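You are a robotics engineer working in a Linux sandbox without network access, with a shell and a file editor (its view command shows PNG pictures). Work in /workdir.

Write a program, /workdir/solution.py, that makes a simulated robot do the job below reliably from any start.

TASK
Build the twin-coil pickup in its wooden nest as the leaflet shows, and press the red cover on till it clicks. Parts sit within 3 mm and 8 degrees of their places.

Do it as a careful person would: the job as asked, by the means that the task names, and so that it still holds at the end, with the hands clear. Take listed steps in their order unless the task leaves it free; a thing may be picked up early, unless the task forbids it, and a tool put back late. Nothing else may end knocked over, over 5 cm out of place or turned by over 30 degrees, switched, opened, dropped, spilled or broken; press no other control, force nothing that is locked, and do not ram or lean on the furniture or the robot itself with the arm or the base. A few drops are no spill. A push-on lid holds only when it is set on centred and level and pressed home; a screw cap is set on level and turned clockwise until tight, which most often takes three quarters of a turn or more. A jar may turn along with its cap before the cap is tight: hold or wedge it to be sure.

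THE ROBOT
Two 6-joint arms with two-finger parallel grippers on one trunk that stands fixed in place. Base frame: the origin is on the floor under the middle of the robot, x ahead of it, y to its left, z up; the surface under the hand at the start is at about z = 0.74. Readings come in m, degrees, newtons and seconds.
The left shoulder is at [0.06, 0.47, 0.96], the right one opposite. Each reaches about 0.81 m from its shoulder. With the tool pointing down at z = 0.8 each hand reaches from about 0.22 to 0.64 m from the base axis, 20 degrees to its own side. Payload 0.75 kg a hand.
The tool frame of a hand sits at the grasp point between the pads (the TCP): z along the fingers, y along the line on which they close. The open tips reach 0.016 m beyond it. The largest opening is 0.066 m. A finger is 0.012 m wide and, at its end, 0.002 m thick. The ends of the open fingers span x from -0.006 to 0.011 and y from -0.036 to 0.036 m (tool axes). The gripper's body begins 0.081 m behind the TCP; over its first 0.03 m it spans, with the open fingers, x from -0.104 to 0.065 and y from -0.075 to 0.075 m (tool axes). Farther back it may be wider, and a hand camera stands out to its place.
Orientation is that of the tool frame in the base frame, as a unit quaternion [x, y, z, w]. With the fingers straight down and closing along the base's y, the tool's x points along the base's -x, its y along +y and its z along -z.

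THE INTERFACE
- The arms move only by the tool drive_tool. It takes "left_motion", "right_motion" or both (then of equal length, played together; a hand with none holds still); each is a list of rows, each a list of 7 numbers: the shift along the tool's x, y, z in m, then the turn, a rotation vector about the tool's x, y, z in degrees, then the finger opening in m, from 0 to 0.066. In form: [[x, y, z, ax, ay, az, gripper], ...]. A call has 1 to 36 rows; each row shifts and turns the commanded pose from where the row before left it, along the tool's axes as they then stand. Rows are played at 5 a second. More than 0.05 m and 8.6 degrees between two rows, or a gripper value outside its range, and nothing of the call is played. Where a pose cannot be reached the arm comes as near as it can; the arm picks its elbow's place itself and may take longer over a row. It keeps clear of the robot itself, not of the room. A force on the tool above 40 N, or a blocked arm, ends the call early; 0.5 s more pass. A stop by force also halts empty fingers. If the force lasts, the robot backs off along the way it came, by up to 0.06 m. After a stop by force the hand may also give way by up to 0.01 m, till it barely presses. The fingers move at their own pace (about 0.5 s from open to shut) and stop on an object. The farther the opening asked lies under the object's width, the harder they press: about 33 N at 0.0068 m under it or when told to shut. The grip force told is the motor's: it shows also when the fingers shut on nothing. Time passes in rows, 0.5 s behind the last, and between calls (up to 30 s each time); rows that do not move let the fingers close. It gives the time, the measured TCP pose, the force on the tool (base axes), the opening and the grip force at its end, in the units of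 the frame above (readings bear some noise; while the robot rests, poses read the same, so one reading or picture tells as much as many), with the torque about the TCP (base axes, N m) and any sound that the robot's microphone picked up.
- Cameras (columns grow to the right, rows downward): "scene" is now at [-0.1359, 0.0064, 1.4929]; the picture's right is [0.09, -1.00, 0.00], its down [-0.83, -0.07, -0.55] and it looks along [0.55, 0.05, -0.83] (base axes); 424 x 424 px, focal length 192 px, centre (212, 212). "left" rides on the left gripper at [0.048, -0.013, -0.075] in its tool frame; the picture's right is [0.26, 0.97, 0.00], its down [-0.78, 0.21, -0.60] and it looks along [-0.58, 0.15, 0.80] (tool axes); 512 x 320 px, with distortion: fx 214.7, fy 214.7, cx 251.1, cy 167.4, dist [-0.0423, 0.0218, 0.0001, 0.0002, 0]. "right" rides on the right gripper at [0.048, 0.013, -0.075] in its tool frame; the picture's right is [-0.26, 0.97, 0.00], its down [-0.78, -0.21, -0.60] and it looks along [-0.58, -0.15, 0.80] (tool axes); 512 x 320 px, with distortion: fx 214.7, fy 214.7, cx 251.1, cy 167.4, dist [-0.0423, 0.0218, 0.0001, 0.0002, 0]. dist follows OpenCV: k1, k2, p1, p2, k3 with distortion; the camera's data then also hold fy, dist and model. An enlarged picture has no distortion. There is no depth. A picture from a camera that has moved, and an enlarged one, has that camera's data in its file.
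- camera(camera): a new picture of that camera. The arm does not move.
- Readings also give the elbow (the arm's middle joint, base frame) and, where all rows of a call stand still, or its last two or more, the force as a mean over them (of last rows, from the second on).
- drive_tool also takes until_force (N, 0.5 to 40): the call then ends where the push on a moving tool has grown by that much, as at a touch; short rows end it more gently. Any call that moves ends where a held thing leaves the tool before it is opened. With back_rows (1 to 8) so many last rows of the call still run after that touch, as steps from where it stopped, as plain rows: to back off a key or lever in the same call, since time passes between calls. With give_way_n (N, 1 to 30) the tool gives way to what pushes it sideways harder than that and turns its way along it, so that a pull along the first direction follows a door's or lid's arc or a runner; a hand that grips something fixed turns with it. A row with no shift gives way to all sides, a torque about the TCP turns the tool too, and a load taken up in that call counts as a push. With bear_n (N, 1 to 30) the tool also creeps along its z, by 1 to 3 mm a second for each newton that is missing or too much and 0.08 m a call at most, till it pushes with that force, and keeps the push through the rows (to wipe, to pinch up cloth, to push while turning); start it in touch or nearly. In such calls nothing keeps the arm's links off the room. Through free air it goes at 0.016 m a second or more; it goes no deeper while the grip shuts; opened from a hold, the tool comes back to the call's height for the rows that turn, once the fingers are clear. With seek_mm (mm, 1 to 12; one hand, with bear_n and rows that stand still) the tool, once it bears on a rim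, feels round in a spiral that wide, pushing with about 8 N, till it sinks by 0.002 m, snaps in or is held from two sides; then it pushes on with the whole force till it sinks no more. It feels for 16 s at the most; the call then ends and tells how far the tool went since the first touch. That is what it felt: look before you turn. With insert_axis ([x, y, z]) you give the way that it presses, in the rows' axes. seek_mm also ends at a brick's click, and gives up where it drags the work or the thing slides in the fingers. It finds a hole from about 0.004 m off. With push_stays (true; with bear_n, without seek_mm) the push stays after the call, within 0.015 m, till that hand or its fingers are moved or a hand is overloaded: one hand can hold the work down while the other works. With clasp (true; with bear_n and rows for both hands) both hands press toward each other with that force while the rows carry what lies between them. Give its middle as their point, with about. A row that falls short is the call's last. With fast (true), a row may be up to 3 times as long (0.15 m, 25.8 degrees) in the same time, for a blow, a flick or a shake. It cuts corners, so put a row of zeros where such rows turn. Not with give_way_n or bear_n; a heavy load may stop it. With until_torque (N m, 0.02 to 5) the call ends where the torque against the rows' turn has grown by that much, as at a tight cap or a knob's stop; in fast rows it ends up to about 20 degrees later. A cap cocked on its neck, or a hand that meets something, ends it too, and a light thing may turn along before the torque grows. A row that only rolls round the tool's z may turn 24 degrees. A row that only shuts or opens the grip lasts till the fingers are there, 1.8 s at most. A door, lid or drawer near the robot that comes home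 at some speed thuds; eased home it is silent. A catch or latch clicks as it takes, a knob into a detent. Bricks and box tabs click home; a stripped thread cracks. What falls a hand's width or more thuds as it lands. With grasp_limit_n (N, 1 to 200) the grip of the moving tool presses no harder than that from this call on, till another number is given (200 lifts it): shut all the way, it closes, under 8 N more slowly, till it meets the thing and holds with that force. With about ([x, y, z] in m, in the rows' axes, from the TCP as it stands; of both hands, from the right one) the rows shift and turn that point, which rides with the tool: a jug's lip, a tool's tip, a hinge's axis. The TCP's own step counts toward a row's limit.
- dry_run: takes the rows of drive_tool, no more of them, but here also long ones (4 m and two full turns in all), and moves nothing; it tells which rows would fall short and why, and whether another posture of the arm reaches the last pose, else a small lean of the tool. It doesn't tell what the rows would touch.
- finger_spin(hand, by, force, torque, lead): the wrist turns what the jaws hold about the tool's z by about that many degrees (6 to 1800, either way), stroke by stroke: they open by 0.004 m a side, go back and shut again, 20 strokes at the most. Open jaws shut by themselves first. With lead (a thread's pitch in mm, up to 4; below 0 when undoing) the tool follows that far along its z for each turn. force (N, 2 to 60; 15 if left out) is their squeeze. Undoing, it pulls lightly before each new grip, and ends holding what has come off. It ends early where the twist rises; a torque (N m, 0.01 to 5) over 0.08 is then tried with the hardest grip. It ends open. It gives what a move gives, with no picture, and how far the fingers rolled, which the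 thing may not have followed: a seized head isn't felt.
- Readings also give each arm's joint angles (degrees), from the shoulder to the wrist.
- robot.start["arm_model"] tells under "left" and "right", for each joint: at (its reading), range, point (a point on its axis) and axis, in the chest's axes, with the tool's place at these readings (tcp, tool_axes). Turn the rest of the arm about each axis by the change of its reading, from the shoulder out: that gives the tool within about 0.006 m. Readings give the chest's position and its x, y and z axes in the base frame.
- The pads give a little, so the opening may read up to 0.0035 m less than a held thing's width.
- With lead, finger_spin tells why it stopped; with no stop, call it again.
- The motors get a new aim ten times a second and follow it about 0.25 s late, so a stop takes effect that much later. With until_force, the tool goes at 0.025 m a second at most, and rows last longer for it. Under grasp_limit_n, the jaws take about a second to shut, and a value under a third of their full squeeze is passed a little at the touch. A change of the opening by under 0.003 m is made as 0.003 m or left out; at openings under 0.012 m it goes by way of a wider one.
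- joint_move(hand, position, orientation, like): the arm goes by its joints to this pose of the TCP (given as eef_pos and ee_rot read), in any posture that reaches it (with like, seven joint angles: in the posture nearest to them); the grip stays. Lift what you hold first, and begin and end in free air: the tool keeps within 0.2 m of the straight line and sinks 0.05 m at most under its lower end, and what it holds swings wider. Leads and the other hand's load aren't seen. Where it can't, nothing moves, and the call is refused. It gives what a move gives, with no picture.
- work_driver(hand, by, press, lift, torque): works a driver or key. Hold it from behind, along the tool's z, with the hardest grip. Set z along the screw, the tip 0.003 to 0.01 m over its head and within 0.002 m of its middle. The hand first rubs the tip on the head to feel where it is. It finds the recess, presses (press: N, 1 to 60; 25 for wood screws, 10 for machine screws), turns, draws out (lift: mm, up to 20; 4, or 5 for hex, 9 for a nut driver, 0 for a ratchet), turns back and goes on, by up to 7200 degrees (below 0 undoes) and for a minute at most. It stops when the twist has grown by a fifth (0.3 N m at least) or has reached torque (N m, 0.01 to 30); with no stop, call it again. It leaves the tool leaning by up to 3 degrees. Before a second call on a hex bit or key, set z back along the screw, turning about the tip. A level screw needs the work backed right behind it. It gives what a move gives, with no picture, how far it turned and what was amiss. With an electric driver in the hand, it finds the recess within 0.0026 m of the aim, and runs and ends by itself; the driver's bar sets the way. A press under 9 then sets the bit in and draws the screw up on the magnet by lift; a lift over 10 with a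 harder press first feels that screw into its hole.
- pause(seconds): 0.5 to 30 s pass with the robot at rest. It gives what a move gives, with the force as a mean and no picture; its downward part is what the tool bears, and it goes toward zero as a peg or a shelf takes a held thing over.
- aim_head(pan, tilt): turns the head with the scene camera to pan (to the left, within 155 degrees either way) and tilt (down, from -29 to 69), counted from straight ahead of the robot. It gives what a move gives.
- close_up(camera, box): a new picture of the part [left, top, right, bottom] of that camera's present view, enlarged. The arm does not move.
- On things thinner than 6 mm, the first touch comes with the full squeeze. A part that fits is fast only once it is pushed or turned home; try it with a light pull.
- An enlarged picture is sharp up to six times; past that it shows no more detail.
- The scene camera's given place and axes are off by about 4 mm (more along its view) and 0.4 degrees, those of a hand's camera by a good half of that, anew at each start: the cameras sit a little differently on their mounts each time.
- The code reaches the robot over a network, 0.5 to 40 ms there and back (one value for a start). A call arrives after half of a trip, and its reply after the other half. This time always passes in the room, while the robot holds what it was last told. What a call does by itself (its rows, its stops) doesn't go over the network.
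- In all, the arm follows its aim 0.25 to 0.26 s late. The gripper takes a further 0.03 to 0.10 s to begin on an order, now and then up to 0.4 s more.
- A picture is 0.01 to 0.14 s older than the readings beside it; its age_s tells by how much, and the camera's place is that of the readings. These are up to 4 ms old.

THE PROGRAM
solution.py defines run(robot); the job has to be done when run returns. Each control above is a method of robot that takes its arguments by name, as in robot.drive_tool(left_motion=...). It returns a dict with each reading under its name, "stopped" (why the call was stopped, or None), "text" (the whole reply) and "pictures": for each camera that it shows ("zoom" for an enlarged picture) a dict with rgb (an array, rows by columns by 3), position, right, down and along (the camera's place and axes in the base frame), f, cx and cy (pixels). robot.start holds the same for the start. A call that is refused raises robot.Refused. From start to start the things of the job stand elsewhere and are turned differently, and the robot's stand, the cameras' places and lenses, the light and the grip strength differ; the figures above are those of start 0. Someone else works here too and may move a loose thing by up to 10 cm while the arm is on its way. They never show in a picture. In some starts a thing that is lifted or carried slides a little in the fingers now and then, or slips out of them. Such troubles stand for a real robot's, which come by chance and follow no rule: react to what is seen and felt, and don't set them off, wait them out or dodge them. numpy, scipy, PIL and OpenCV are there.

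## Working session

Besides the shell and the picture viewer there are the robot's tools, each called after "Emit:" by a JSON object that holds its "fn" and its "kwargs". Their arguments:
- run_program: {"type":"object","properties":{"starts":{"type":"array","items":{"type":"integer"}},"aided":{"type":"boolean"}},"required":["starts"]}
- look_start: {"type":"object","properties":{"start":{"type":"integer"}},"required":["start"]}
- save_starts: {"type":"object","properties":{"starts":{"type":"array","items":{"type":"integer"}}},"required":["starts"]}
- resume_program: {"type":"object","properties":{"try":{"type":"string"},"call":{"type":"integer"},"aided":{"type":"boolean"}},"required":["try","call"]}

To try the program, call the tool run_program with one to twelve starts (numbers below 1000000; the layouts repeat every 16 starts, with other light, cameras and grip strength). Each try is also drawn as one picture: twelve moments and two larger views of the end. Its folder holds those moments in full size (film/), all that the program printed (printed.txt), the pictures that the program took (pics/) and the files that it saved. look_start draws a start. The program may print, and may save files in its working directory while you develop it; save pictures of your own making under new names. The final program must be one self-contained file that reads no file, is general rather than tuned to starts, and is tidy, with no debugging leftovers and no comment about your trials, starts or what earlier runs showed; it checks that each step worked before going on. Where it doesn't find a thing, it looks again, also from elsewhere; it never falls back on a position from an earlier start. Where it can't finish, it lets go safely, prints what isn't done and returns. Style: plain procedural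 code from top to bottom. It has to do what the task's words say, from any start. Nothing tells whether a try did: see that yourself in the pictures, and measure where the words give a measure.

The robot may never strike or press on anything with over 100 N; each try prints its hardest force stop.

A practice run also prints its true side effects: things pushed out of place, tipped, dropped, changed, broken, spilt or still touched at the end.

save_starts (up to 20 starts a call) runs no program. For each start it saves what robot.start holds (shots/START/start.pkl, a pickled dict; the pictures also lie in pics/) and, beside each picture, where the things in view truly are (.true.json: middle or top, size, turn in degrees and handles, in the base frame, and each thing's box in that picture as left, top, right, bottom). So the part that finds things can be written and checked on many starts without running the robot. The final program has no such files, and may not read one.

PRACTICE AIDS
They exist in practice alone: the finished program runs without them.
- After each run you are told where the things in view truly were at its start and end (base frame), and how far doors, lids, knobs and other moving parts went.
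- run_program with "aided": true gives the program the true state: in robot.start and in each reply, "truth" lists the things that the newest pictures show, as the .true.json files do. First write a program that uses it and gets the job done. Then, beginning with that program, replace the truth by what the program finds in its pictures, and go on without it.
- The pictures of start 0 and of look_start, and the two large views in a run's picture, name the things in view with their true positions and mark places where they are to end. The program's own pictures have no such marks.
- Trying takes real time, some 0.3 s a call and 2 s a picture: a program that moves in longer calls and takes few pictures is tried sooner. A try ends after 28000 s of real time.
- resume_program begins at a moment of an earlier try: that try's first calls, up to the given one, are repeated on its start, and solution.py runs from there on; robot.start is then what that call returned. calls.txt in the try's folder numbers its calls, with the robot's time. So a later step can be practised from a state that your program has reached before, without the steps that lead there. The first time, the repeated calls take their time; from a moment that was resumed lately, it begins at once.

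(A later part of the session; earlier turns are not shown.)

```bash
cd /workdir && ls -la . src dev runs && cat src/a_geom.py
```

```text
.:
total 48
drwxr-xr-x  8 agent agent 4096 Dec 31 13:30 .
drwxr-xr-x 22 root  root  4096 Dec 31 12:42 ..
drwxr-xr-x  2 agent agent 4096 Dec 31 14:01 dev
-rw-r--r--  1 agent agent  622 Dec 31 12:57 mont.py
drwxr-xr-x  2 agent agent 4096 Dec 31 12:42 pics
drwxr-xr-x 31 agent agent 4096 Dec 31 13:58 runs
drwxr-xr-x 18 agent agent 4096 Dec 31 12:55 shots
-rw-r--r--  1 agent agent 4793 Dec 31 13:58 solution.py
drwxr-xr-x  2 agent agent 4096 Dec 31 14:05 src
drwxr-xr-x  3 agent agent 4096 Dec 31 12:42 start0

dev:
total 1297912
drwxr-xr-x 2 agent agent      4096 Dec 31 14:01 .
drwxr-xr-x 8 agent agent      4096 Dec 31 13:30 ..
-rw-r--r-- 1 agent agent       806 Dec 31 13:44 K.pkl
-rw-r--r-- 1 agent agent      1777 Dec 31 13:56 base.py
-rw-r--r-- 1 agent agent 617261729 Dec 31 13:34 items.pkl
-rw-r--r-- 1 agent agent 617343920 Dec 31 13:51 items2.pkl
-rw-r--r-- 1 agent agent      1833 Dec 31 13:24 kin.py
-rw-r--r-- 1 agent agent  86339758 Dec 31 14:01 lay.pkl
-rw-r--r-- 1 agent agent   3975149 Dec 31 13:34 lay0.png
-rw-r--r-- 1 agent agent   4090766 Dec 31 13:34 lay1.png
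-rw-r--r-- 1 agent agent      7396 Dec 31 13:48 meas.py
-rw-r--r-- 1 agent agent      1402 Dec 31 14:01 off.py

runs:
total 124
drwxr-xr-x 31 agent agent 4096 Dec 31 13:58 .
drwxr-xr-x  8 agent agent 4096 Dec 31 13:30 ..
drwxr-xr-x  3 agent agent 4096 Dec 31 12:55 002_start1
drwxr-xr-x  4 agent agent 4096 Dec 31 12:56 003_start0
drwxr-xr-x  4 agent agent 4096 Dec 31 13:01 004_start1
drwxr-xr-x  4 agent agent 4096 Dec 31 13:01 004_start2
drwxr-xr-x  4 agent agent 4096 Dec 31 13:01 004_start3
drwxr-xr-x  4 agent agent 4096 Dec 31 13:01 004_start4
drwxr-xr-x  4 agent agent 4096 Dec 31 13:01 004_start5
drwxr-xr-x  4 agent agent 4096 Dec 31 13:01 004_start6
drwxr-xr-x  4 agent agent 4096 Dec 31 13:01 004_start7
drwxr-xr-x  4 agent agent 4096 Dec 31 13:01 004_start8
drwxr-xr-x  4 agent agent 4096 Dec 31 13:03 005_start0
drwxr-xr-x  4 agent agent 4096 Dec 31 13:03 005_start10
drwxr-xr-x  4 agent agent 4096 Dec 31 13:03 005_start11
drwxr-xr-x  4 agent agent 4096 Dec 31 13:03 005_start12
drwxr-xr-x  4 agent agent 4096 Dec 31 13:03 005_start13
drwxr-xr-x  4 agent agent 4096 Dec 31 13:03 005_start14
drwxr-xr-x  4 agent agent 4096 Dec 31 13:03 005_start15
drwxr-xr-x  4 agent agent 4096 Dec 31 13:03 005_start9
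drwxr-xr-x  4 agent agent 4096 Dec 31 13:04 006_start0
drwxr-xr-x  4 agent agent 4096 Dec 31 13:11 007_start0
drwxr-xr-x  4 agent agent 4096 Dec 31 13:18 008_start0
drwxr-xr-x  4 agent agent 4096 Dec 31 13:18 008_start21
drwxr-xr-x  4 agent agent 4096 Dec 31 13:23 009_start0
drwxr-xr-x  4 agent agent 4096 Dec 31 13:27 010_start0
drwxr-xr-x  4 agent agent 4096 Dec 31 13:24 010_start11
drwxr-xr-x  4 agent agent 4096 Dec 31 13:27 010_start18
drwxr-xr-x  4 agent agent 4096 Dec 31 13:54 011_start0
drwxr-xr-x  4 agent agent 4096 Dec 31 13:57 012_start0
drwxr-xr-x  4 agent agent 4096 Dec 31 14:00 013_start0

src:
total 44
drwxr-xr-x 2 agent agent 4096 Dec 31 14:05 .
drwxr-xr-x 8 agent agent 4096 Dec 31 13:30 ..
-rw-r--r-- 1 agent agent 3150 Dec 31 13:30 a_geom.py
-rw-r--r-- 1 agent agent 6671 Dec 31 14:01 b_shapes.py
-rw-r--r-- 1 agent agent 8690 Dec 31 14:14 d_fit.py
-rw-r--r-- 1 agent agent 8740 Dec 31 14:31 e_find.py
"""Builds the twin-coil pickup: base, two magnets, two coils, eight pole pieces and the cover.

Things are found by colour and measured by fitting their edges to the pictures. The hand cameras
also teach the program where the fingers truly are. Lengths are in m, poses are 4 x 4 matrices.
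"""
import cv2
import numpy as np
from scipy import ndimage
from scipy.spatial.transform import Rotation

MM = 0.001
DEG = np.pi / 180
TABLE = 0.74
OPEN = 0.066
SIDE = {"left": 1.0, "right": -1.0}
OTHER = {"left": "right", "right": "left"}


# ---------------------------------------------------------------- poses

def shift(x=0.0, y=0.0, z=0.0):
    T = np.eye(4)
    T[:3, 3] = x, y, z
    return T


def turn(axis, angle):
    """Rotation about axis 0, 1 or 2."""
    T = np.eye(4)
    i, j = (axis + 1) % 3, (axis + 2) % 3
    T[i, i] = T[j, j] = np.cos(angle)
    T[j, i] = np.sin(angle)
    T[i, j] = -T[j, i]
    return T


def inverse(T):
    U = np.eye(4)
    U[:3, :3] = T[:3, :3].T
    U[:3, 3] = -T[:3, 3] @ T[:3, :3]
    return U


def to_pose(twist):
    """Pose from a shift and a rotation vector."""
    T = shift(*twist[:3])
    T[:3, :3] = cv2.Rodrigues(np.array(twist[3:], float))[0]
    return T


def to_twist(T):
    return np.r_[T[:3, 3], Rotation.from_matrix(T[:3, :3]).as_rotvec()]


def apply(T, points):
    return np.asarray(points) @ T[:3, :3].T + T[:3, 3]


def unit(v):
    return v / (np.linalg.norm(v, axis=-1, keepdims=True) + 1e-12)


def yaw_of(T):
    return np.arctan2(T[1, 0], T[0, 0])


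def tilt_of(T):
    return np.arccos(np.clip(T[2, 2], -1, 1))


def distance(A, B):
    return np.linalg.norm(A[:3, 3] - B[:3, 3])


# ---------------------------------------------------------------- the arms' kinematics

ELBOW_OFFSET, UPPER_ARM, FOREARM, HAND = 0.05955, 0.3, 0.3, 0.1997


def joint_frames(hand, q):
    """The frame behind each of the six joints, and last that of the tool."""
    s = -SIDE[hand]
    links = [shift(0.06, 0.47 * SIDE[hand], 0.96) @ turn(2, s * q[0]), turn(1, q[1]),
             shift(ELBOW_OFFSET, 0, UPPER_ARM) @ turn(1, q[2]), shift(z=FOREARM) @ turn(2, s * q[3]),
             turn(1, q[4]), turn(2, s * q[5]), shift(z=HAND)]
    frames = links[:1]
    for link in links[1:]:
        frames.append(frames[-1] @ link)
    return frames


def forward(hand, q):
    return joint_frames(hand, q)[-1]


def backward(hand, T):
    """Joint angles for a tool pose; a pose out of reach gives a stretched arm."""
    s = -SIDE[hand]
    w = T[:3, 3] - HAND * T[:3, 2] - [0.06, 0.47 * SIDE[hand], 0.96]
    a, b, d = np.hypot(ELBOW_OFFSET, UPPER_ARM), FOREARM, np.linalg.norm(w)
    crank = np.arctan2(ELBOW_OFFSET, UPPER_ARM)
    waist = np.arctan2(w[1], w[0])
    shoulder = np.arccos(w[2] / d) - np.arccos(min(1, (a * a + d * d - b * b) / (2 * a * d))) - crank
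    elbow = np.pi - np.arccos(max(-1, (a * a + b * b - d * d) / (2 * a * b))) + crank
    M = (turn(2, waist) @ turn(1, shoulder + elbow))[:3, :3].T @ T[:3, :3]
    return np.array([s * waist, shoulder, elbow, s * np.arctan2(M[1, 2], M[0, 2]),
                     np.arccos(np.clip(M[2, 2], -1, 1)), s * np.arctan2(M[2, 1], -M[2, 0])])
```

```bash
cd /workdir && cat src/b_shapes.py src/d_fit.py
```

```text
# ---------------------------------------------------------------- shapes of the things
# A shape has its origin in the middle of its underside and x along its length. It is made of
# edges (rows of point, tangent, and the normal of a face that must look at the camera),
# boxes (low and high corner) and upright rods (x, y, foot, top, radius). Sizes are given in mm.

def line(a, b, facing=(0, 0, 1), count=None):
    a, b = np.array(a, float), np.array(b, float)
    count = count or max(1, int(np.linalg.norm(b - a) / 2.5))
    t = (np.arange(count)[:, None] + 0.5) / count
    return np.hstack([(a + t * (b - a)) * MM, np.tile(unit(b - a), (count, 1)), np.tile(facing, (count, 1))])


def arc(x, y, z, radius, start=0, end=360, count=12, foot=False):
    a = (start + (end - start) * (np.arange(count) + 0.5) / count) * DEG
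    out = np.c_[np.cos(a), np.sin(a), 0 * a]
    facing = out if foot else np.tile([0, 0, 1], (count, 1))
    return np.hstack([([x, y, z] + radius * out) * MM, np.cross([0, 0, 1], out), facing])


def outline(length, width, radius, z, x=0.0, y=0.0, foot=0):
    """A rounded rectangle: a top edge, or the foot of an outer (1) or inner (-1) wall."""
    a, b = length / 2 - radius, width / 2 - radius
    edges = []
    for s in (1, -1):
        edges.append(line((x - a, y + s * width / 2, z), (x + a, y + s * width / 2, z), (0, s * foot, not foot)))
        if b > 1:
            edges.append(line((x + s * length / 2, y - b, z), (x + s * length / 2, y + b, z), (s * foot, 0, not foot)))
    for k, (sx, sy) in enumerate([(1, 1), (-1, 1), (-1, -1), (1, -1)] if radius else []):
        edges.append(arc(x + sx * a, y + sy * b, z, radius, 90 * k, 90 * k + 90, 2 + int(radius / 1.8), foot))
    return np.vstack(edges)


def block(length, width, radius, foot, top, x=0.0, y=0.0):
    return np.vstack([outline(length, width, radius, top, x, y), outline(length, width, radius, foot, x, y, 1)])


def slab(length, width, radius, foot, top, x=0.0, y=0.0):
    """Boxes that fill a block with rounded corners."""
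    insets = [(0.03, 0.76), (0.3, 0.3), (0.76, 0.03)] if radius else [(0, 0)]
    halves = [(length / 2 - a * radius, width / 2 - b * radius) for a, b in insets]
    return [[(x - a, y - b, foot), (x + a, y + b, top)] for a, b in halves]


def shape(edges, boxes, rods=()):
    return {"edges": np.vstack(edges), "boxes": np.reshape(boxes, (-1, 2, 3)) * MM, "rods": np.reshape(rods, (-1, 5)) * MM}


CORNERS = [(1, 1), (1, -1), (-1, 1), (-1, -1)]
HOLES = [-28.5, -9.5, 9.5, 28.5]
ROW, PIN = 11.6, 42.0


def nest_shape():
    a, b, wall, gap, floor, top = 54.9, 28.9, 5.55, 16.25, 14, 18.7
    edges, boxes = [block(140, 90, 6.5, 0.5, floor)], slab(140, 90, 6.5, 0, floor)
    for s, u in CORNERS:
        boxes += slab(wall, b + wall, 0, 0, top, s * (a + wall / 2), u * (b + wall) / 2)
        boxes += slab(a - gap, wall, 0, 0, top, s * (a + gap) / 2, u * (b + wall / 2))
        edges.append(arc(63 * s, 39 * u, floor + 0.2, 3.1))
        path = np.array([(a, 0), (a, b), (gap, b), (gap, b + wall), (a + wall, b + wall), (a + wall, 0)]) * [s, u]
        for p, q, facing in zip(path, path[1:], [(-s, 0, 0), (0, -u, 0), (-s, 0, 0), (0, u, 0), (s, 0, 0)]):
            edges += [line((*p, top), (*q, top)), line((*p, floor), (*q, floor), facing)]
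    return shape(edges, boxes)


def base_shape():
    edges = [block(108, 56, 4.4, 0.4, 2), block(98.6, 46.7, 3.2, 2, 6)]
    boxes = slab(108, 56, 4.4, 0, 2) + slab(98, 9.8, 0, 0, 6)
    for s in (1, -1):
        edges += [outline(73.4, 13.4, 0, 6, 0, s * ROW), outline(73.4, 13.4, 0, 2, 0, s * ROW, -1)]
        boxes += slab(93, 5, 0, 0, 6, 0, s * 20.8) + slab(12.6, 42, 0, 0, 6, s * 43)
    for s, u in CORNERS:
        edges.append(arc(s * PIN, u * ROW, 23.75, 1.1, count=6))
        boxes += slab(2.7, 2.7, 0, 0, 23, s * PIN, u * ROW)
    return shape(edges, boxes, [(s * PIN, u * ROW, 6, 21, 1.9) for s, u in CORNERS])


SHAPES = {
    "nest": nest_shape(),
    "rack": shape([block(72, 160, 4.7, 0.5, 15)] + [arc(x, y, 15, 5.2) for x in (-20, 20) for y in (-60, -20, 20, 60)],
                  slab(72, 160, 4.7, 0, 15)),
    "rest": shape([block(8, 48, 0, 0.5, 10, x) for x in (-34, 34)] + [block(92, 16, 0, 0.5, 3)],
                  slab(8, 48, 0, 0, 10, -34) + slab(8, 48, 0, 0, 10, 34) + slab(92, 16, 0, 0, 3)),
    "base": base_shape(),
    "magnet": shape([block(71.9, 11.9, 0, 0.5, 7.8)], slab(71.9, 11.9, 0, 0, 7.8)),
    "coil": shape([block(95.9, 21.9, 10.95, 12.8, 14), outline(95.9, 21.9, 10.95, 0.5, foot=1)]
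                  + [arc(x, 0, 14, 5.0, count=16) for x in HOLES] + [arc(x, 0, 14, 2.4) for x in (-PIN, PIN)],
                  slab(95.9, 21.9, 10.95, 12.8, 14) + slab(92, 18, 9, 0, 13) + slab(95.9, 21.9, 10.95, 0, 1.2)),
    "pole": shape([arc(0, 0, 21.2, 4.0, count=16), arc(0, 0, 0.8, 4.7, count=12, foot=True)],
                  slab(9.4, 9.4, 4.7, 0, 20.8), [(0, 0, 1.5, 20, 4.7)]),
    "cover": shape([block(104, 51.9, 5.5, 0.5, 28)] + [arc(x, y, 28, 5.3, count=16) for x in HOLES for y in (-ROW, ROW)],
                   slab(104, 51.9, 5.5, 0, 28)),
}
SIZES = {"base": (108, 56, 6), "magnet": (72, 12, 8), "coil": (96, 22, 14), "pole": (9.4, 9.4, 21.2), "cover": (104, 52, 28)}

# Where the fixtures stand and where the parts belong, seen from the nest, in the leaflet's order.
FIXTURES = {"nest": shift(), "rack": shift(x=0.155), "rest": shift(y=0.117)}
SEATS = {
    "base": [shift(z=0.014)],
    "magnet": [shift(0, y * MM, 0.016) for y in (-ROW, ROW)],
    "coil": [shift(0, y * MM, 0.024) for y in (-ROW, ROW)],
    "pole": [shift(x * MM, y * MM, 0.024) for y in (-ROW, ROW) for x in HOLES],
    "cover": [shift(z=0.016)],
}


def finger_shape(opening):
    """The finger edges that a hand's camera sees, in the tool's frame."""
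    edges = []
    for s in (1, -1):
        y, inner, back = s * opening / 2 / MM, (0, -s, -0.07), (0, 0, -1)
        edges += [line((8.7, y + s * 1.55, 16), (14.55, y + s * 15.0, -14), back), line((8.7, y, 16), (-1.3, y, 16), inner, 6),
                  line((8.7, y, 16), (14.55, y + s * 2.85, -14), back), line((-1.3, y, 16), (-11.8, y + s * 2.85, -14), inner)]
    return shape(edges, [])


def finger_planes(opening):
    """The fingers as solids of six planes each, in the tool's frame."""
    y, solids = opening / 2 / MM, []
    for s in (1, -1):
        solids.append([(0, 0, 1, -16), (0, 0, -1, -70), (1, 0, 0.22, -12.2), (-1, 0, 0.35, -6.9),
                       (0, -s, -0.095, y + 1.5), (0, s, 0.45, -y - 8.75)])
        solids.append([(0.45, 0, 1, 31), (0, 0, -1, -70), (1, 0, 0, -30), (-1, 0, 0, -25), (0, -s, 0, y + 4), (0, s, 0, -y - 26)])
    return np.array(solids) * [1, 1, 1, MM]

# ---------------------------------------------------------------- fitting shapes to pictures
# A view is a picture with the pose of its camera. A group is a list of (shape, pose) that move as one.

def project(view, points):
    """Pixel columns and rows of points, and their depth."""
    p = apply(inverse(view["pose"]), points)
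    depth = np.maximum(p[..., 2:], 1e-4)
    return view["f"] * p[..., :2] / depth + view["centre"], depth[..., 0]


def box_planes(form, pose):
    """The boxes of a shape as sets of six planes; inside is where all of them are negative."""
    planes = np.zeros((len(form["boxes"]), 6, 4))
    planes[:, :3, :3], planes[:, 3:, :3] = np.eye(3), -np.eye(3)
    planes[:, :3, 3], planes[:, 3:, 3] = -form["boxes"][:, 1], form["boxes"][:, 0]
    return planes @ inverse(pose)


def crossing(points, eye, solids, grow=0.0):
    """How far along the way from each point to the eye the last solid is left; 0 for a clear way."""
    level = np.einsum("spk,nk->nsp", solids[..., :3], points) + solids[..., 3] - grow
    slope = np.einsum("spk,nk->nsp", solids[..., :3], eye - points) + 1e-12
    t = -level / slope
    enter = np.where(slope < 0, t, 0).max(axis=2, initial=0)
    leave = np.where(slope > 0, t, 1).min(axis=2, initial=1)
    return np.where(enter < leave, leave, 0).max(axis=1, initial=0)


def hidden(points, eye, solids, grow):
    """Which points lie behind one of the solids, each grown by so much."""
    return crossing(points, eye, solids, grow) > 0


def planes_of(solids):
    return np.vstack([np.zeros((0, 6, 4))] + [box_planes(form, at) for form, at in solids])


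def ground(points, solids, grow=0.0):
    """How high above the table the solids stand at these points."""
    foot = points * [1, 1, 0] + [0, 0, TABLE]
    return crossing(foot, foot + [0, 0, 1], planes_of(solids), grow)


def visible_edges(view, group, pose, screens=()):
    """Points and tangents, in the group's frame, of the edges that the view should show."""
    eye = view["pose"][:3, 3]
    edges, solids = [], [box_planes(form, at) for form, at in screens]
    for form, at in group:
        local_eye = apply(inverse(pose @ at), eye)
        own = [form["edges"]]
        for x, y, foot, top, radius in form["rods"] / MM:
            toward = local_eye[:2] / MM - [x, y]
            spread = np.arccos(min(1, radius / np.linalg.norm(toward)))
            if spread > 1:
                for a in np.arctan2(toward[1], toward[0]) + np.array([-spread, spread]):
                    u, v = x + radius * np.cos(a), y + radius * np.sin(a)
                    own.append(line((u, v, foot), (u, v, top), unit(local_eye), 8))
        own = np.vstack(own)
        own = own[np.sum(own[:, 6:] * unit(local_eye - own[:, :3]), axis=1) > 0.05]
        edges.append(np.hstack([apply(at, own[:, :3]), own[:, 3:6] @ at[:3, :3].T]))
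        solids.append(box_planes(form, pose @ at))
    edges = np.vstack(edges)
    uv, depth = project(view, apply(pose, edges[:, :3]))
    height, width = view["rgb"].shape[:2]
    edges = edges[(depth > 0.02) & (uv > 3).all(axis=1) & (uv < [width - 4, height - 4]).all(axis=1)]
    edges = edges[~hidden(apply(pose, edges[:, :3]), eye, view["fingers"], 0.8 * MM)]
    return edges[~hidden(apply(pose, edges[:, :3]), eye, np.vstack(solids), -0.15 * MM)]


def edge_pixels(view, edges, pose):
    """Where the edges fall in the picture, and their normals there."""
    uv = project(view, apply(pose, edges[:, :3]))[0]
    along = unit(project(view, apply(pose, edges[:, :3] + 1e-4 * edges[:, 3:]))[0] - uv)
    return uv, along[:, ::-1] * [1, -1]


def sample(image, uv):
    uv = uv.astype(np.float32)
    return cv2.remap(image, uv[..., 0], uv[..., 1], cv2.INTER_LINEAR, borderMode=cv2.BORDER_REPLICATE)


def match_edges(view, uv, normal, reach):
    """For each edge point, the offset along its normal to the likeliest step in colour, and its clearness."""
    span = int(2 * reach) + 3
    offsets = np.arange(-span, span + 1.0)
    across = uv[:, None] + offsets[:, None] * normal[:, None]
    along = (normal[:, ::-1] * [-1, 1])[:, None]
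    profile = sum(sample(view["colour"], across + k * along) for k in (-1.5, -0.5, 0.5, 1.5)) / 4
    step = np.linalg.norm(profile[:, 2:] - profile[:, :-2], axis=2) / 2
    before, here, after = step[:, :-2], step[:, 1:-1], step[:, 2:]
    where = offsets[2:-2] + np.clip((after - before) / (2 * np.maximum(2 * here - before - after, 1e-6)), -0.5, 0.5)
    contrast = here / (profile[:, 2:-2, 0] + 30)
    clear = np.where((here >= before) & (here > after), contrast ** 2 / (contrast ** 2 + 0.025 ** 2), 0)
    best = np.argmax(clear * (0.3 + contrast) * np.exp(-0.5 * (where / reach) ** 2), axis=1)
    rows = np.arange(len(uv))
    return where[rows, best], clear[rows, best]


def fit(view, group, pose, spread, start=None, screens=(), reach=5.0):
    """Moves the group onto the picture's edges.

    It is held to pose by spread (standard deviations of shift and turn, in its own axes). Returns the
    fitted pose, the share of its edge points that were found, and what the picture tells of each axis.
    """
    prior = np.diag(1 / np.square(spread))
    T = pose if start is None else start
    for k, scale in enumerate(np.geomspace(reach, 1.2, 7)):
        if k in (0, 3):
            edges = visible_edges(view, group, T, screens)
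            if len(edges) < 6:
                return T, 0.0, np.zeros((6, 6))
        uv, normal = edge_pixels(view, edges, T)
        offset, clear = match_edges(view, uv, normal, scale)
        to_camera = inverse(view["pose"]) @ T
        p = apply(to_camera, edges[:, :3])
        pull = np.c_[normal, -np.sum(normal * p[:, :2], axis=1) / p[:, 2]] * view["f"] / p[:, 2:] @ to_camera[:3, :3]
        J = np.hstack([pull, np.cross(edges[:, :3], pull)])
        away, delta = to_twist(inverse(pose) @ T), np.zeros(6)
        for _ in range(4):
            weight = clear / (1 + ((offset - J @ delta) / (0.8 * scale)) ** 2) ** 2 / scale
            information = J.T @ (weight[:, None] * J)
            delta = np.linalg.solve(information + prior, J.T @ (weight * offset) - prior @ away)
        T = T @ to_pose(delta)
    return T, np.mean(clear * (np.abs(offset - J @ delta) < 1.2)), information


def edge_maps(view, blur):
    """For eight directions, how surely an edge with that normal runs near each pixel."""
    smooth = cv2.GaussianBlur(view["colour"], (0, 0), 0.8)
    gy, gx = np.gradient(smooth, axis=(0, 1))
    xx, xy, yy = (gx * gx).sum(2), (gx * gy).sum(2), (gy * gy).sum(2)
    power = (xx + yy) / (smooth[..., 0] + 30) ** 2
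    clear = power / (power + 0.03 ** 2)
    twice = np.arctan2(2 * xy, xx - yy)
    kernel = np.ones((2 * blur + 1,) * 2, np.uint8)
    maps = [clear * np.maximum(np.cos(twice - k * np.pi / 4), 0) ** 3 for k in range(8)]
    return np.array([cv2.GaussianBlur(cv2.dilate(m.astype(np.float32), kernel), (0, 0), 1 + blur / 2) for m in maps])


def search(view, group, pose, radius, yaws=(0.0,), screens=(), keep=3):
    """The best few poses, slid and turned in the group's own plane, to start a fit from."""
    edges = visible_edges(view, group, pose, screens)
    if len(edges) < 6:
        return [pose]
    edges = edges[::1 + len(edges) // 250]
    pixel = np.median(project(view, apply(pose, edges[:, :3]))[1]) / view["f"]
    pitch = max(2.5 * pixel, radius / 14)
    blur = round(pitch / pixel / 2)
    if blur not in view["maps"]:
        view["maps"][blur] = edge_maps(view, blur)
    maps = view["maps"][blur]
    steps = np.arange(-int(radius / pitch) - 1, int(radius / pitch) + 2) * pitch
    slides = np.stack(np.meshgrid(steps, steps, [0.0], indexing="ij"), axis=-1)
    scores = []
    for yaw in yaws:
        T = pose @ turn(2, yaw)
        normal = edge_pixels(view, edges, T)[1]
        way = np.round(np.arctan2(normal[:, 1], normal[:, 0]) / (np.pi / 8)).astype(int) % 8
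        uv = np.round(project(view, apply(T, edges[:, :3]) + slides @ pose[:3, :3].T)[0]).astype(int)
        inside = np.clip(uv, 0, np.array(maps.shape[:0:-1]) - 1)
        scores.append((maps[way, inside[..., 1], inside[..., 0]] * (inside == uv).all(axis=-1)).mean(axis=-1))
    scores = np.array(scores)
    peaks = np.argwhere(scores == ndimage.maximum_filter(scores, 3))
    peaks = sorted(peaks, key=lambda p: -scores[tuple(p)])[:keep]
    return [pose @ shift(steps[i], steps[j]) @ turn(2, yaws[k]) for k, i, j in peaks]


def locate(view, group, pose, spread, radius, yaws=(0.0,), screens=()):
    """The best fit within radius of pose."""
    fits = [fit(view, group, pose, spread, start, screens) for start in [pose] + search(view, group, pose, radius, yaws, screens)]
    return max(fits, key=lambda f: f[1])
```

```bash
cd /workdir && cat src/e_find.py dev/off.py /tmp/t11.py
```

```text
# ---------------------------------------------------------------- finding the loose parts
# A thing is a dict with its kind and pose. A tint is log brightness, log red / green and
# log blue / green, each counted from the colour of the mat.

TINTS = {  # lowest and highest tint of the face that looks up
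    "cover": ((-2.0, 0.6, -0.3), (0.0, 2.0, 0.3)),
    "base": ((-1.5, -0.9, -0.12), (0.5, -0.22, 0.12)),
    "coil": ((-1.5, -0.09, 0.06), (-0.4, 0.09, 0.24)),
    "magnet": ((-0.6, -0.08, 0.1), (0.2, 0.04, 0.23)),
    "pole": ((-0.35, -0.125, 0.055), (1.0, 0.04, 0.3)),
}
LIES = [  # kind, pose at rest on the table, and length, width and height in mm of the face that looks up
    ("cover", shift(), (106, 56, 16)),
    ("base", shift(), (108, 56, 9)),
    ("coil", shift(), (92, 22, 14)),
    ("magnet", shift(), (72, 12, 8)),
    ("pole", shift(), (7, 7, 21.2)),
    ("pole", shift(-10.6 * MM, 0, 4.7 * MM) @ turn(1, np.pi / 2), (19, 5, 8.5)),
]
AREA = np.array([(-0.29, -0.225), (0.34, 0.2)])  # where parts are looked for, seen from the nest
FLAT = np.array([5 * MM, 5 * MM, 0.3 * MM, 0.003, 0.003, 0.2])
TILTED = np.array([8 * MM, 8 * MM, 5 * MM, 0.15, 0.15, 0.2])


def tint(rgb):
    r, g, b = np.moveaxis(np.log(rgb + 4), -1, 0)
    return np.stack([g, r - g, b - g], axis=-1)


def likeness(view, kind):
    """How much each pixel is coloured like this kind of part."""
    low, high = TINTS[kind]
    margin = np.minimum(view["tint"] - low, high - view["tint"]) / [0.2, 0.04, 0.04]
    return np.clip(0.5 + margin.min(axis=2), 0, 1).astype(np.float32)


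def solids_of(things):
    return [(SHAPES[t["kind"]], t["pose"]) for t in things]


def middle(thing):
    return apply(thing["pose"], [0, 0, SIZES[thing["kind"]][2] / 2 * MM])


def in_sight(view, points, screens=(), grow=2 * MM):
    uv, depth = project(view, points)
    seen = (depth > 0.02) & (uv > 2).all(axis=1) & (uv < np.array(view["rgb"].shape[1::-1]) - 3).all(axis=1)
    seen[seen] = ~hidden(points[seen], view["pose"][:3, 3], np.vstack([view["fingers"], planes_of(screens)]), grow)
    return seen


def silhouette(view, screens):
    """The pixels that these solids cover."""
    mask = np.zeros(view["rgb"].shape[:2], np.uint8)
    for form, at in screens:
        for corners in form["boxes"]:
            uv, depth = project(view, apply(at, np.stack(np.meshgrid(*corners.T), axis=-1).reshape(-1, 3)))
            if depth.min() > 0.01:
                cv2.fillConvexPoly(mask, cv2.convexHull(np.round(uv).astype(np.int32)), 1)
    return cv2.dilate(mask, np.ones((3, 3), np.uint8))


def patches(view, nest, likely, free, face):
    """Where a patch of the face's size stands out in the map: its score, its middle and its yaw."""
    length, width, height = face
    cell = 1.0 if length < 30 else 2.0
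    spans = [np.arange(low - 0.04, high + 0.04, cell * MM) for low, high in AREA.T]
    grid = np.stack(np.meshgrid(*spans, [height * MM]), axis=-1)[:, :, 0]
    uv, depth = project(view, apply(nest, grid))
    uv[(depth < 0.02) | (depth > 1.3 * cell * MM * view["f"])] = -9
    top, known = [sample(m.astype(np.float32), uv) * (uv > 0).all(axis=2) * (uv < m.shape[::-1]).all(axis=2) for m in (likely * free, free)]
    half = int((np.hypot(length, width) / 2 + 8) / cell)
    x, y = np.meshgrid(*[np.arange(-half, half + 1) * cell] * 2)
    yaws, scores = np.arange(0, 180, 180 if length == width else 15 if length < 30 else 7.5) * DEG, []
    for yaw in yaws:
        u, v = x * np.cos(yaw) + y * np.sin(yaw), y * np.cos(yaw) - x * np.sin(yaw)
        out = np.maximum(np.abs(u) - length / 2, np.abs(v) - width / 2)
        inner, rim = [(k / k.sum()).astype(np.float32) for k in (out < 0, (out > 1.5) & (out < 5))]
        score = cv2.filter2D(top, -1, inner) / np.maximum(cv2.filter2D(known, -1, inner), 0.7) - cv2.filter2D(top, -1, rim)
        scores.append(cv2.GaussianBlur(score, (0, 0), width / 14 / cell))
    best = np.max(scores, axis=0) * ((grid[..., :2] > AREA[0]) & (grid[..., :2] < AREA[1])).all(axis=2)
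    found = []
    while best.max() > 0.3 and len(found) < 30:
        i, j = np.unravel_index(np.argmax(best), best.shape)
        yaw = yaws[np.argmax([s[i, j] for s in scores])]
        found.append((best[i, j], apply(nest, grid[i, j]), yaw + yaw_of(nest)))
        cv2.ellipse(best, ((int(j), int(i)), ((1.4 * length + 6) / cell, (1.5 * width + 8) / cell), yaw / DEG), 0, -1)
    return found


def resting_places(view, point, solids):
    """The spots along the line of sight to a face at which its part would rest on the table or on a solid."""
    rises = np.arange(0, 42) * MM
    sight = view["pose"][:3, 3] - point
    spots = point + np.outer(rises / sight[2], sight)
    spots[:, 2] = ground(spots, solids, 0.1 * MM)
    return spots[np.abs(spots[:, 2] - rises) <= 0.5 * MM] + [0, 0, TABLE]


def measure(view, kind, pose, spread, radius, screens, yaws=(0.0,)):
    """Fits one part; spread is given along the table, with x along the part. Returns its pose and the share of edges found."""
    lying = kind == "pole" and abs(pose[2, 2]) < 0.5
    centre, along = middle({"kind": kind, "pose": pose}), pose[:3, 2 if lying else 0]
    if lying and along @ (view["pose"][:3, 3] - centre) < 0:
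        pose = pose @ shift(z=21.2 * MM) @ turn(0, np.pi)
    flat = shift(*centre) @ turn(2, np.arctan2(along[1], along[0]))
    lie = inverse(flat) @ pose
    T, share, _ = locate(view, [(SHAPES[kind], lie)], flat, spread, radius, yaws, screens)
    return T @ lie, share


def upright(thing):
    return abs(thing["pose"][2, 2]) > 0.7


def credit(view, thing, likely, free):
    """How well a find is borne out: wholly in view, coloured as it should be, and unlike what is round it."""
    half = np.array(SIZES[thing["kind"]]) / 2 * MM
    spread = np.stack(np.meshgrid(np.linspace(-1, 1, 7), [-1, 0, 1], [0, 2]), axis=-1).reshape(-1, 3)
    whole = in_sight(view, apply(thing["pose"], half * spread), grow=0).mean()
    pixels = view["f"] * MM / project(view, middle(thing))[1]
    away = cv2.distanceTransform(1 - silhouette(view, solids_of([thing])), cv2.DIST_L2, 3) / pixels
    rim = (away > 1) & (away < 4) & free
    apart = 1 - likely[rim].sum() / max(rim.sum(), 1)
    if thing["kind"] != "pole":
        return apart * min(1, whole / 0.85) ** 2
    if upright(thing):
        face = apply(thing["pose"], half * spread[spread[:, 2] > 0] * [0.5, 0.35, 1])
    else:
        axis = apply(thing["pose"], np.outer(np.linspace(4, 17, 12), [0, 0, MM]))
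        face = axis + 4.7 * MM * unit(unit(view["pose"][:3, 3] - axis) + [0, 0, 0.5])
    uv = project(view, face)[0][None]
    bright = sample(view["tint"], uv)[0, :, 0]
    even = 1.5 - bright.std() / 0.12 if upright(thing) else 1 + bright.max() / 0.3
    return apart * whole ** 3 * min(1, sample(likely * free, uv).mean() / 0.8) ** 2 * np.clip(even, 0, 1)


def detect(view, nest, fixed):
    """The loose parts that the view shows, beside the fixed solids."""
    things = []
    for kind in TINTS:
        solids = fixed + solids_of(things)
        free = view["clear"] & (silhouette(view, [s for s in fixed if s[0] is SHAPES[kind]]) == 0)
        for solid in solids:
            if solid[0] is SHAPES["magnet"] or solid[0] is SHAPES["coil"]:
                grey = silhouette(view, [solid]) > 0
                if grey.any():
                    free &= ~grey | (view["tint"][..., 0] > np.percentile(view["tint"][grey, 0], 70) + 0.15)
        likely, found = likeness(view, kind), []
        for _, lie, face in [entry for entry in LIES if entry[0] == kind]:
            yaws = (0.0,) if face[0] == face[1] else np.arange(-2, 3) * face[1] ** 0.5 / face[0]
            for score, point, yaw in patches(view, nest, likely, free, face):
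                for spot in resting_places(view, point, solids if kind == "pole" else []):
                    pose = shift(*spot) @ turn(2, yaw) @ lie
                    pose, share = measure(view, kind, pose, FLAT, face[1] / 3.5 * MM, solids, yaws)
                    if kind == "base" or (share < 0.75 and kind != "pole"):
                        pose, share = measure(view, kind, pose, TILTED, 2 * MM, ())
                    thing = {"kind": kind, "pose": pose, "share": share, "score": score}
                    thing["worth"] = share * credit(view, thing, likely, free) * min(1, 0.55 + score)
                    found.append(thing)
        view.setdefault("all", []).extend(found)
        taken = np.zeros(free.shape, bool)
        for thing in sorted(found, key=lambda t: -t["worth"]):
            own = silhouette(view, solids_of([thing])) > 0
            if thing["worth"] > 0.5 and (own & taken).sum() < 0.3 * own.sum():
                things.append(thing)
                taken |= own
    return things

import pickle,sys,json,glob,time
for f in sorted(glob.glob('/workdir/src/*.py')): exec(compile(open(f).read(),f,'exec'))
np.set_printoptions(precision=2,suppress=True,linewidth=190)
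OPP=np.array([[.33,.34,.33],[1,-1,0],[-.5,-.5,1]],np.float32)
def mkview(p):
    C=np.eye(4);C[:3,:3]=Rotation.from_matrix(np.c_[p['right'],p['down'],p['along']]).as_matrix();C[:3,3]=p['position']
    return dict(rgb=p['rgb'],colour=cv2.GaussianBlur(p['rgb'].astype(np.float32)@OPP.T,(0,0),0.6),f=p['f'],centre=np.array([p['cx'],p['cy']])-0.5,pose=C,fingers=np.zeros((0,6,4)))
def loadpic(f):
    p=json.load(open(f+'.json'));p['rgb']=cv2.imread(f+'.png')[:,:,::-1].copy();return p
def draw(view,group,pose,im=None,col=(0,255,255),screens=(),s=2):
    if im is None: im=cv2.resize(view['rgb'][:,:,::-1],None,fx=s,fy=s,interpolation=cv2.INTER_CUBIC)
    e=visible_edges(view,group,pose,screens)
    for u in project(view,apply(pose,e[:,:3]))[0]: cv2.circle(im,tuple(np.round(((u+.5)*s-.5)*8).astype(int).tolist()),6,col,-1,cv2.LINE_AA,3)
    return im
def ldir(s): return f'/workdir/runs/004_start{s}' if 1<=s<=8 else f'/workdir/runs/005_start{s}'
def kindof(t): return next((k for k in ['base','magnet','coil','pole','cover'] if k in t['name']),None)
def ltruth(s):
    T={}
    for L in json.load(open(ldir(s)+'/truth.json')):
        for t in L: T[tuple(t['centre'])]=t
    return [t for t in T.values() if kindof(t)]
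exec(open('/workdir/dev/off.py').read())
L=pickle.load(open('/workdir/dev/lay.pkl','rb'))
mode=sys.argv[1]
if mode=='hand':
    items,K=pickle.load(open('/workdir/dev/items2.pkl','rb'))
    L={s:(L[s][0],[I['view'] for I in items if I['run']==run and I['h']!='scene' and I['share']>.6 and (I['key'][1]-3)%61<41 and I['view']['pose'][2,2]<-.8][::2],L[s][2]) for run,s in [('010_start0',0),('010_start18',2)]}
R={};ims=[]
for s,(N,V,tr) in L.items():
    fixed=[(SHAPES[k],N@a) for k,a in FIXTURES.items()]
    t0=time.time()
    for v in V:
        t=tint(cv2.GaussianBlur(v['rgb'].astype(np.float32),(0,0),0.8))
        P=apply(N,np.stack(np.meshgrid(np.arange(-.2,.2,.01),np.arange(-.15,.15,.01),[0.001]),-1).reshape(-1,3));P=P[in_sight(v,P,fixed,0)]
        v['tint']=t-np.median(sample(t,project(v,P)[0][None])[0],0);v['maps']={}
        H,W=t.shape[:2];g=np.stack(np.meshgrid(np.arange(2,W,4),np.arange(2,H,4)),-1)
        rays=apply(v['pose'],np.dstack([(g-v['centre'])/v['f'],np.ones(g.shape[:2])]))
        v['clear']=cv2.resize((~hidden(rays.reshape(-1,3),v['pose'][:3,3],v['fingers'],.001)).reshape(g.shape[:2]).astype(np.uint8),(W,H))>0
        th=detect(v,N,fixed);hit=set()
        def crop(p,tag,c=None):
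            uv,d=project(v,p);k=int(v['f']/d*(.05 if 'pole' in tag else .14))
            im=v['rgb'][:,:,::-1].copy() if c is None else draw(v,solids_of([c]),np.eye(4),s=1)
            im=cv2.resize(cv2.getRectSubPix(im,(k,k),(float(uv[0]),float(uv[1]))),(160,160));cv2.putText(im,tag,(2,12),0,.4,(255,0,255));ims.append(im)
        for c in th:
            lying=abs(c['pose'][2,2])<.5
            d=[np.linalg.norm(middle(c)+[0,0,.009*(c['kind']=='base')]-t['centre']) if kindof(t)==c['kind'] and lying==(t['tilt']>45) else 9 for t in tr]
            ok=min(d)<(.012 if c['kind']=='base' else .004)
            if ok: hit.add(int(np.argmin(d)))
            else: crop(middle(c),f"F {s} {c['kind']} {c['worth']:.2f}",c)
            R.setdefault((c['kind'],bool(lying),bool(ok)),[]).append((c['worth'],min(d)*1e3))
        for k,t in enumerate(tr):
            if k not in hit and in_sight(v,np.array(t['centre'])+np.array([[0,0,.01],[0,0,-.005]]),(),.006).all(): crop(np.array(t['centre']),f"miss {s} {kindof(t)}")
for k in sorted(R):
    a=np.array(R[k]);print(mode,k,len(a),'err',np.percentile(a[:,1],[50,90]),'worth',np.percentile(a[:,0],[0,10,50,90,100]))
ims=ims[:60];ims+=[ims[0]*0]*(-len(ims)%10)
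cv2.imwrite(f'/tmp/q4{mode}.png',np.vstack([np.hstack(ims[k:k+10]) for k in range(0,len(ims),10)]))
```

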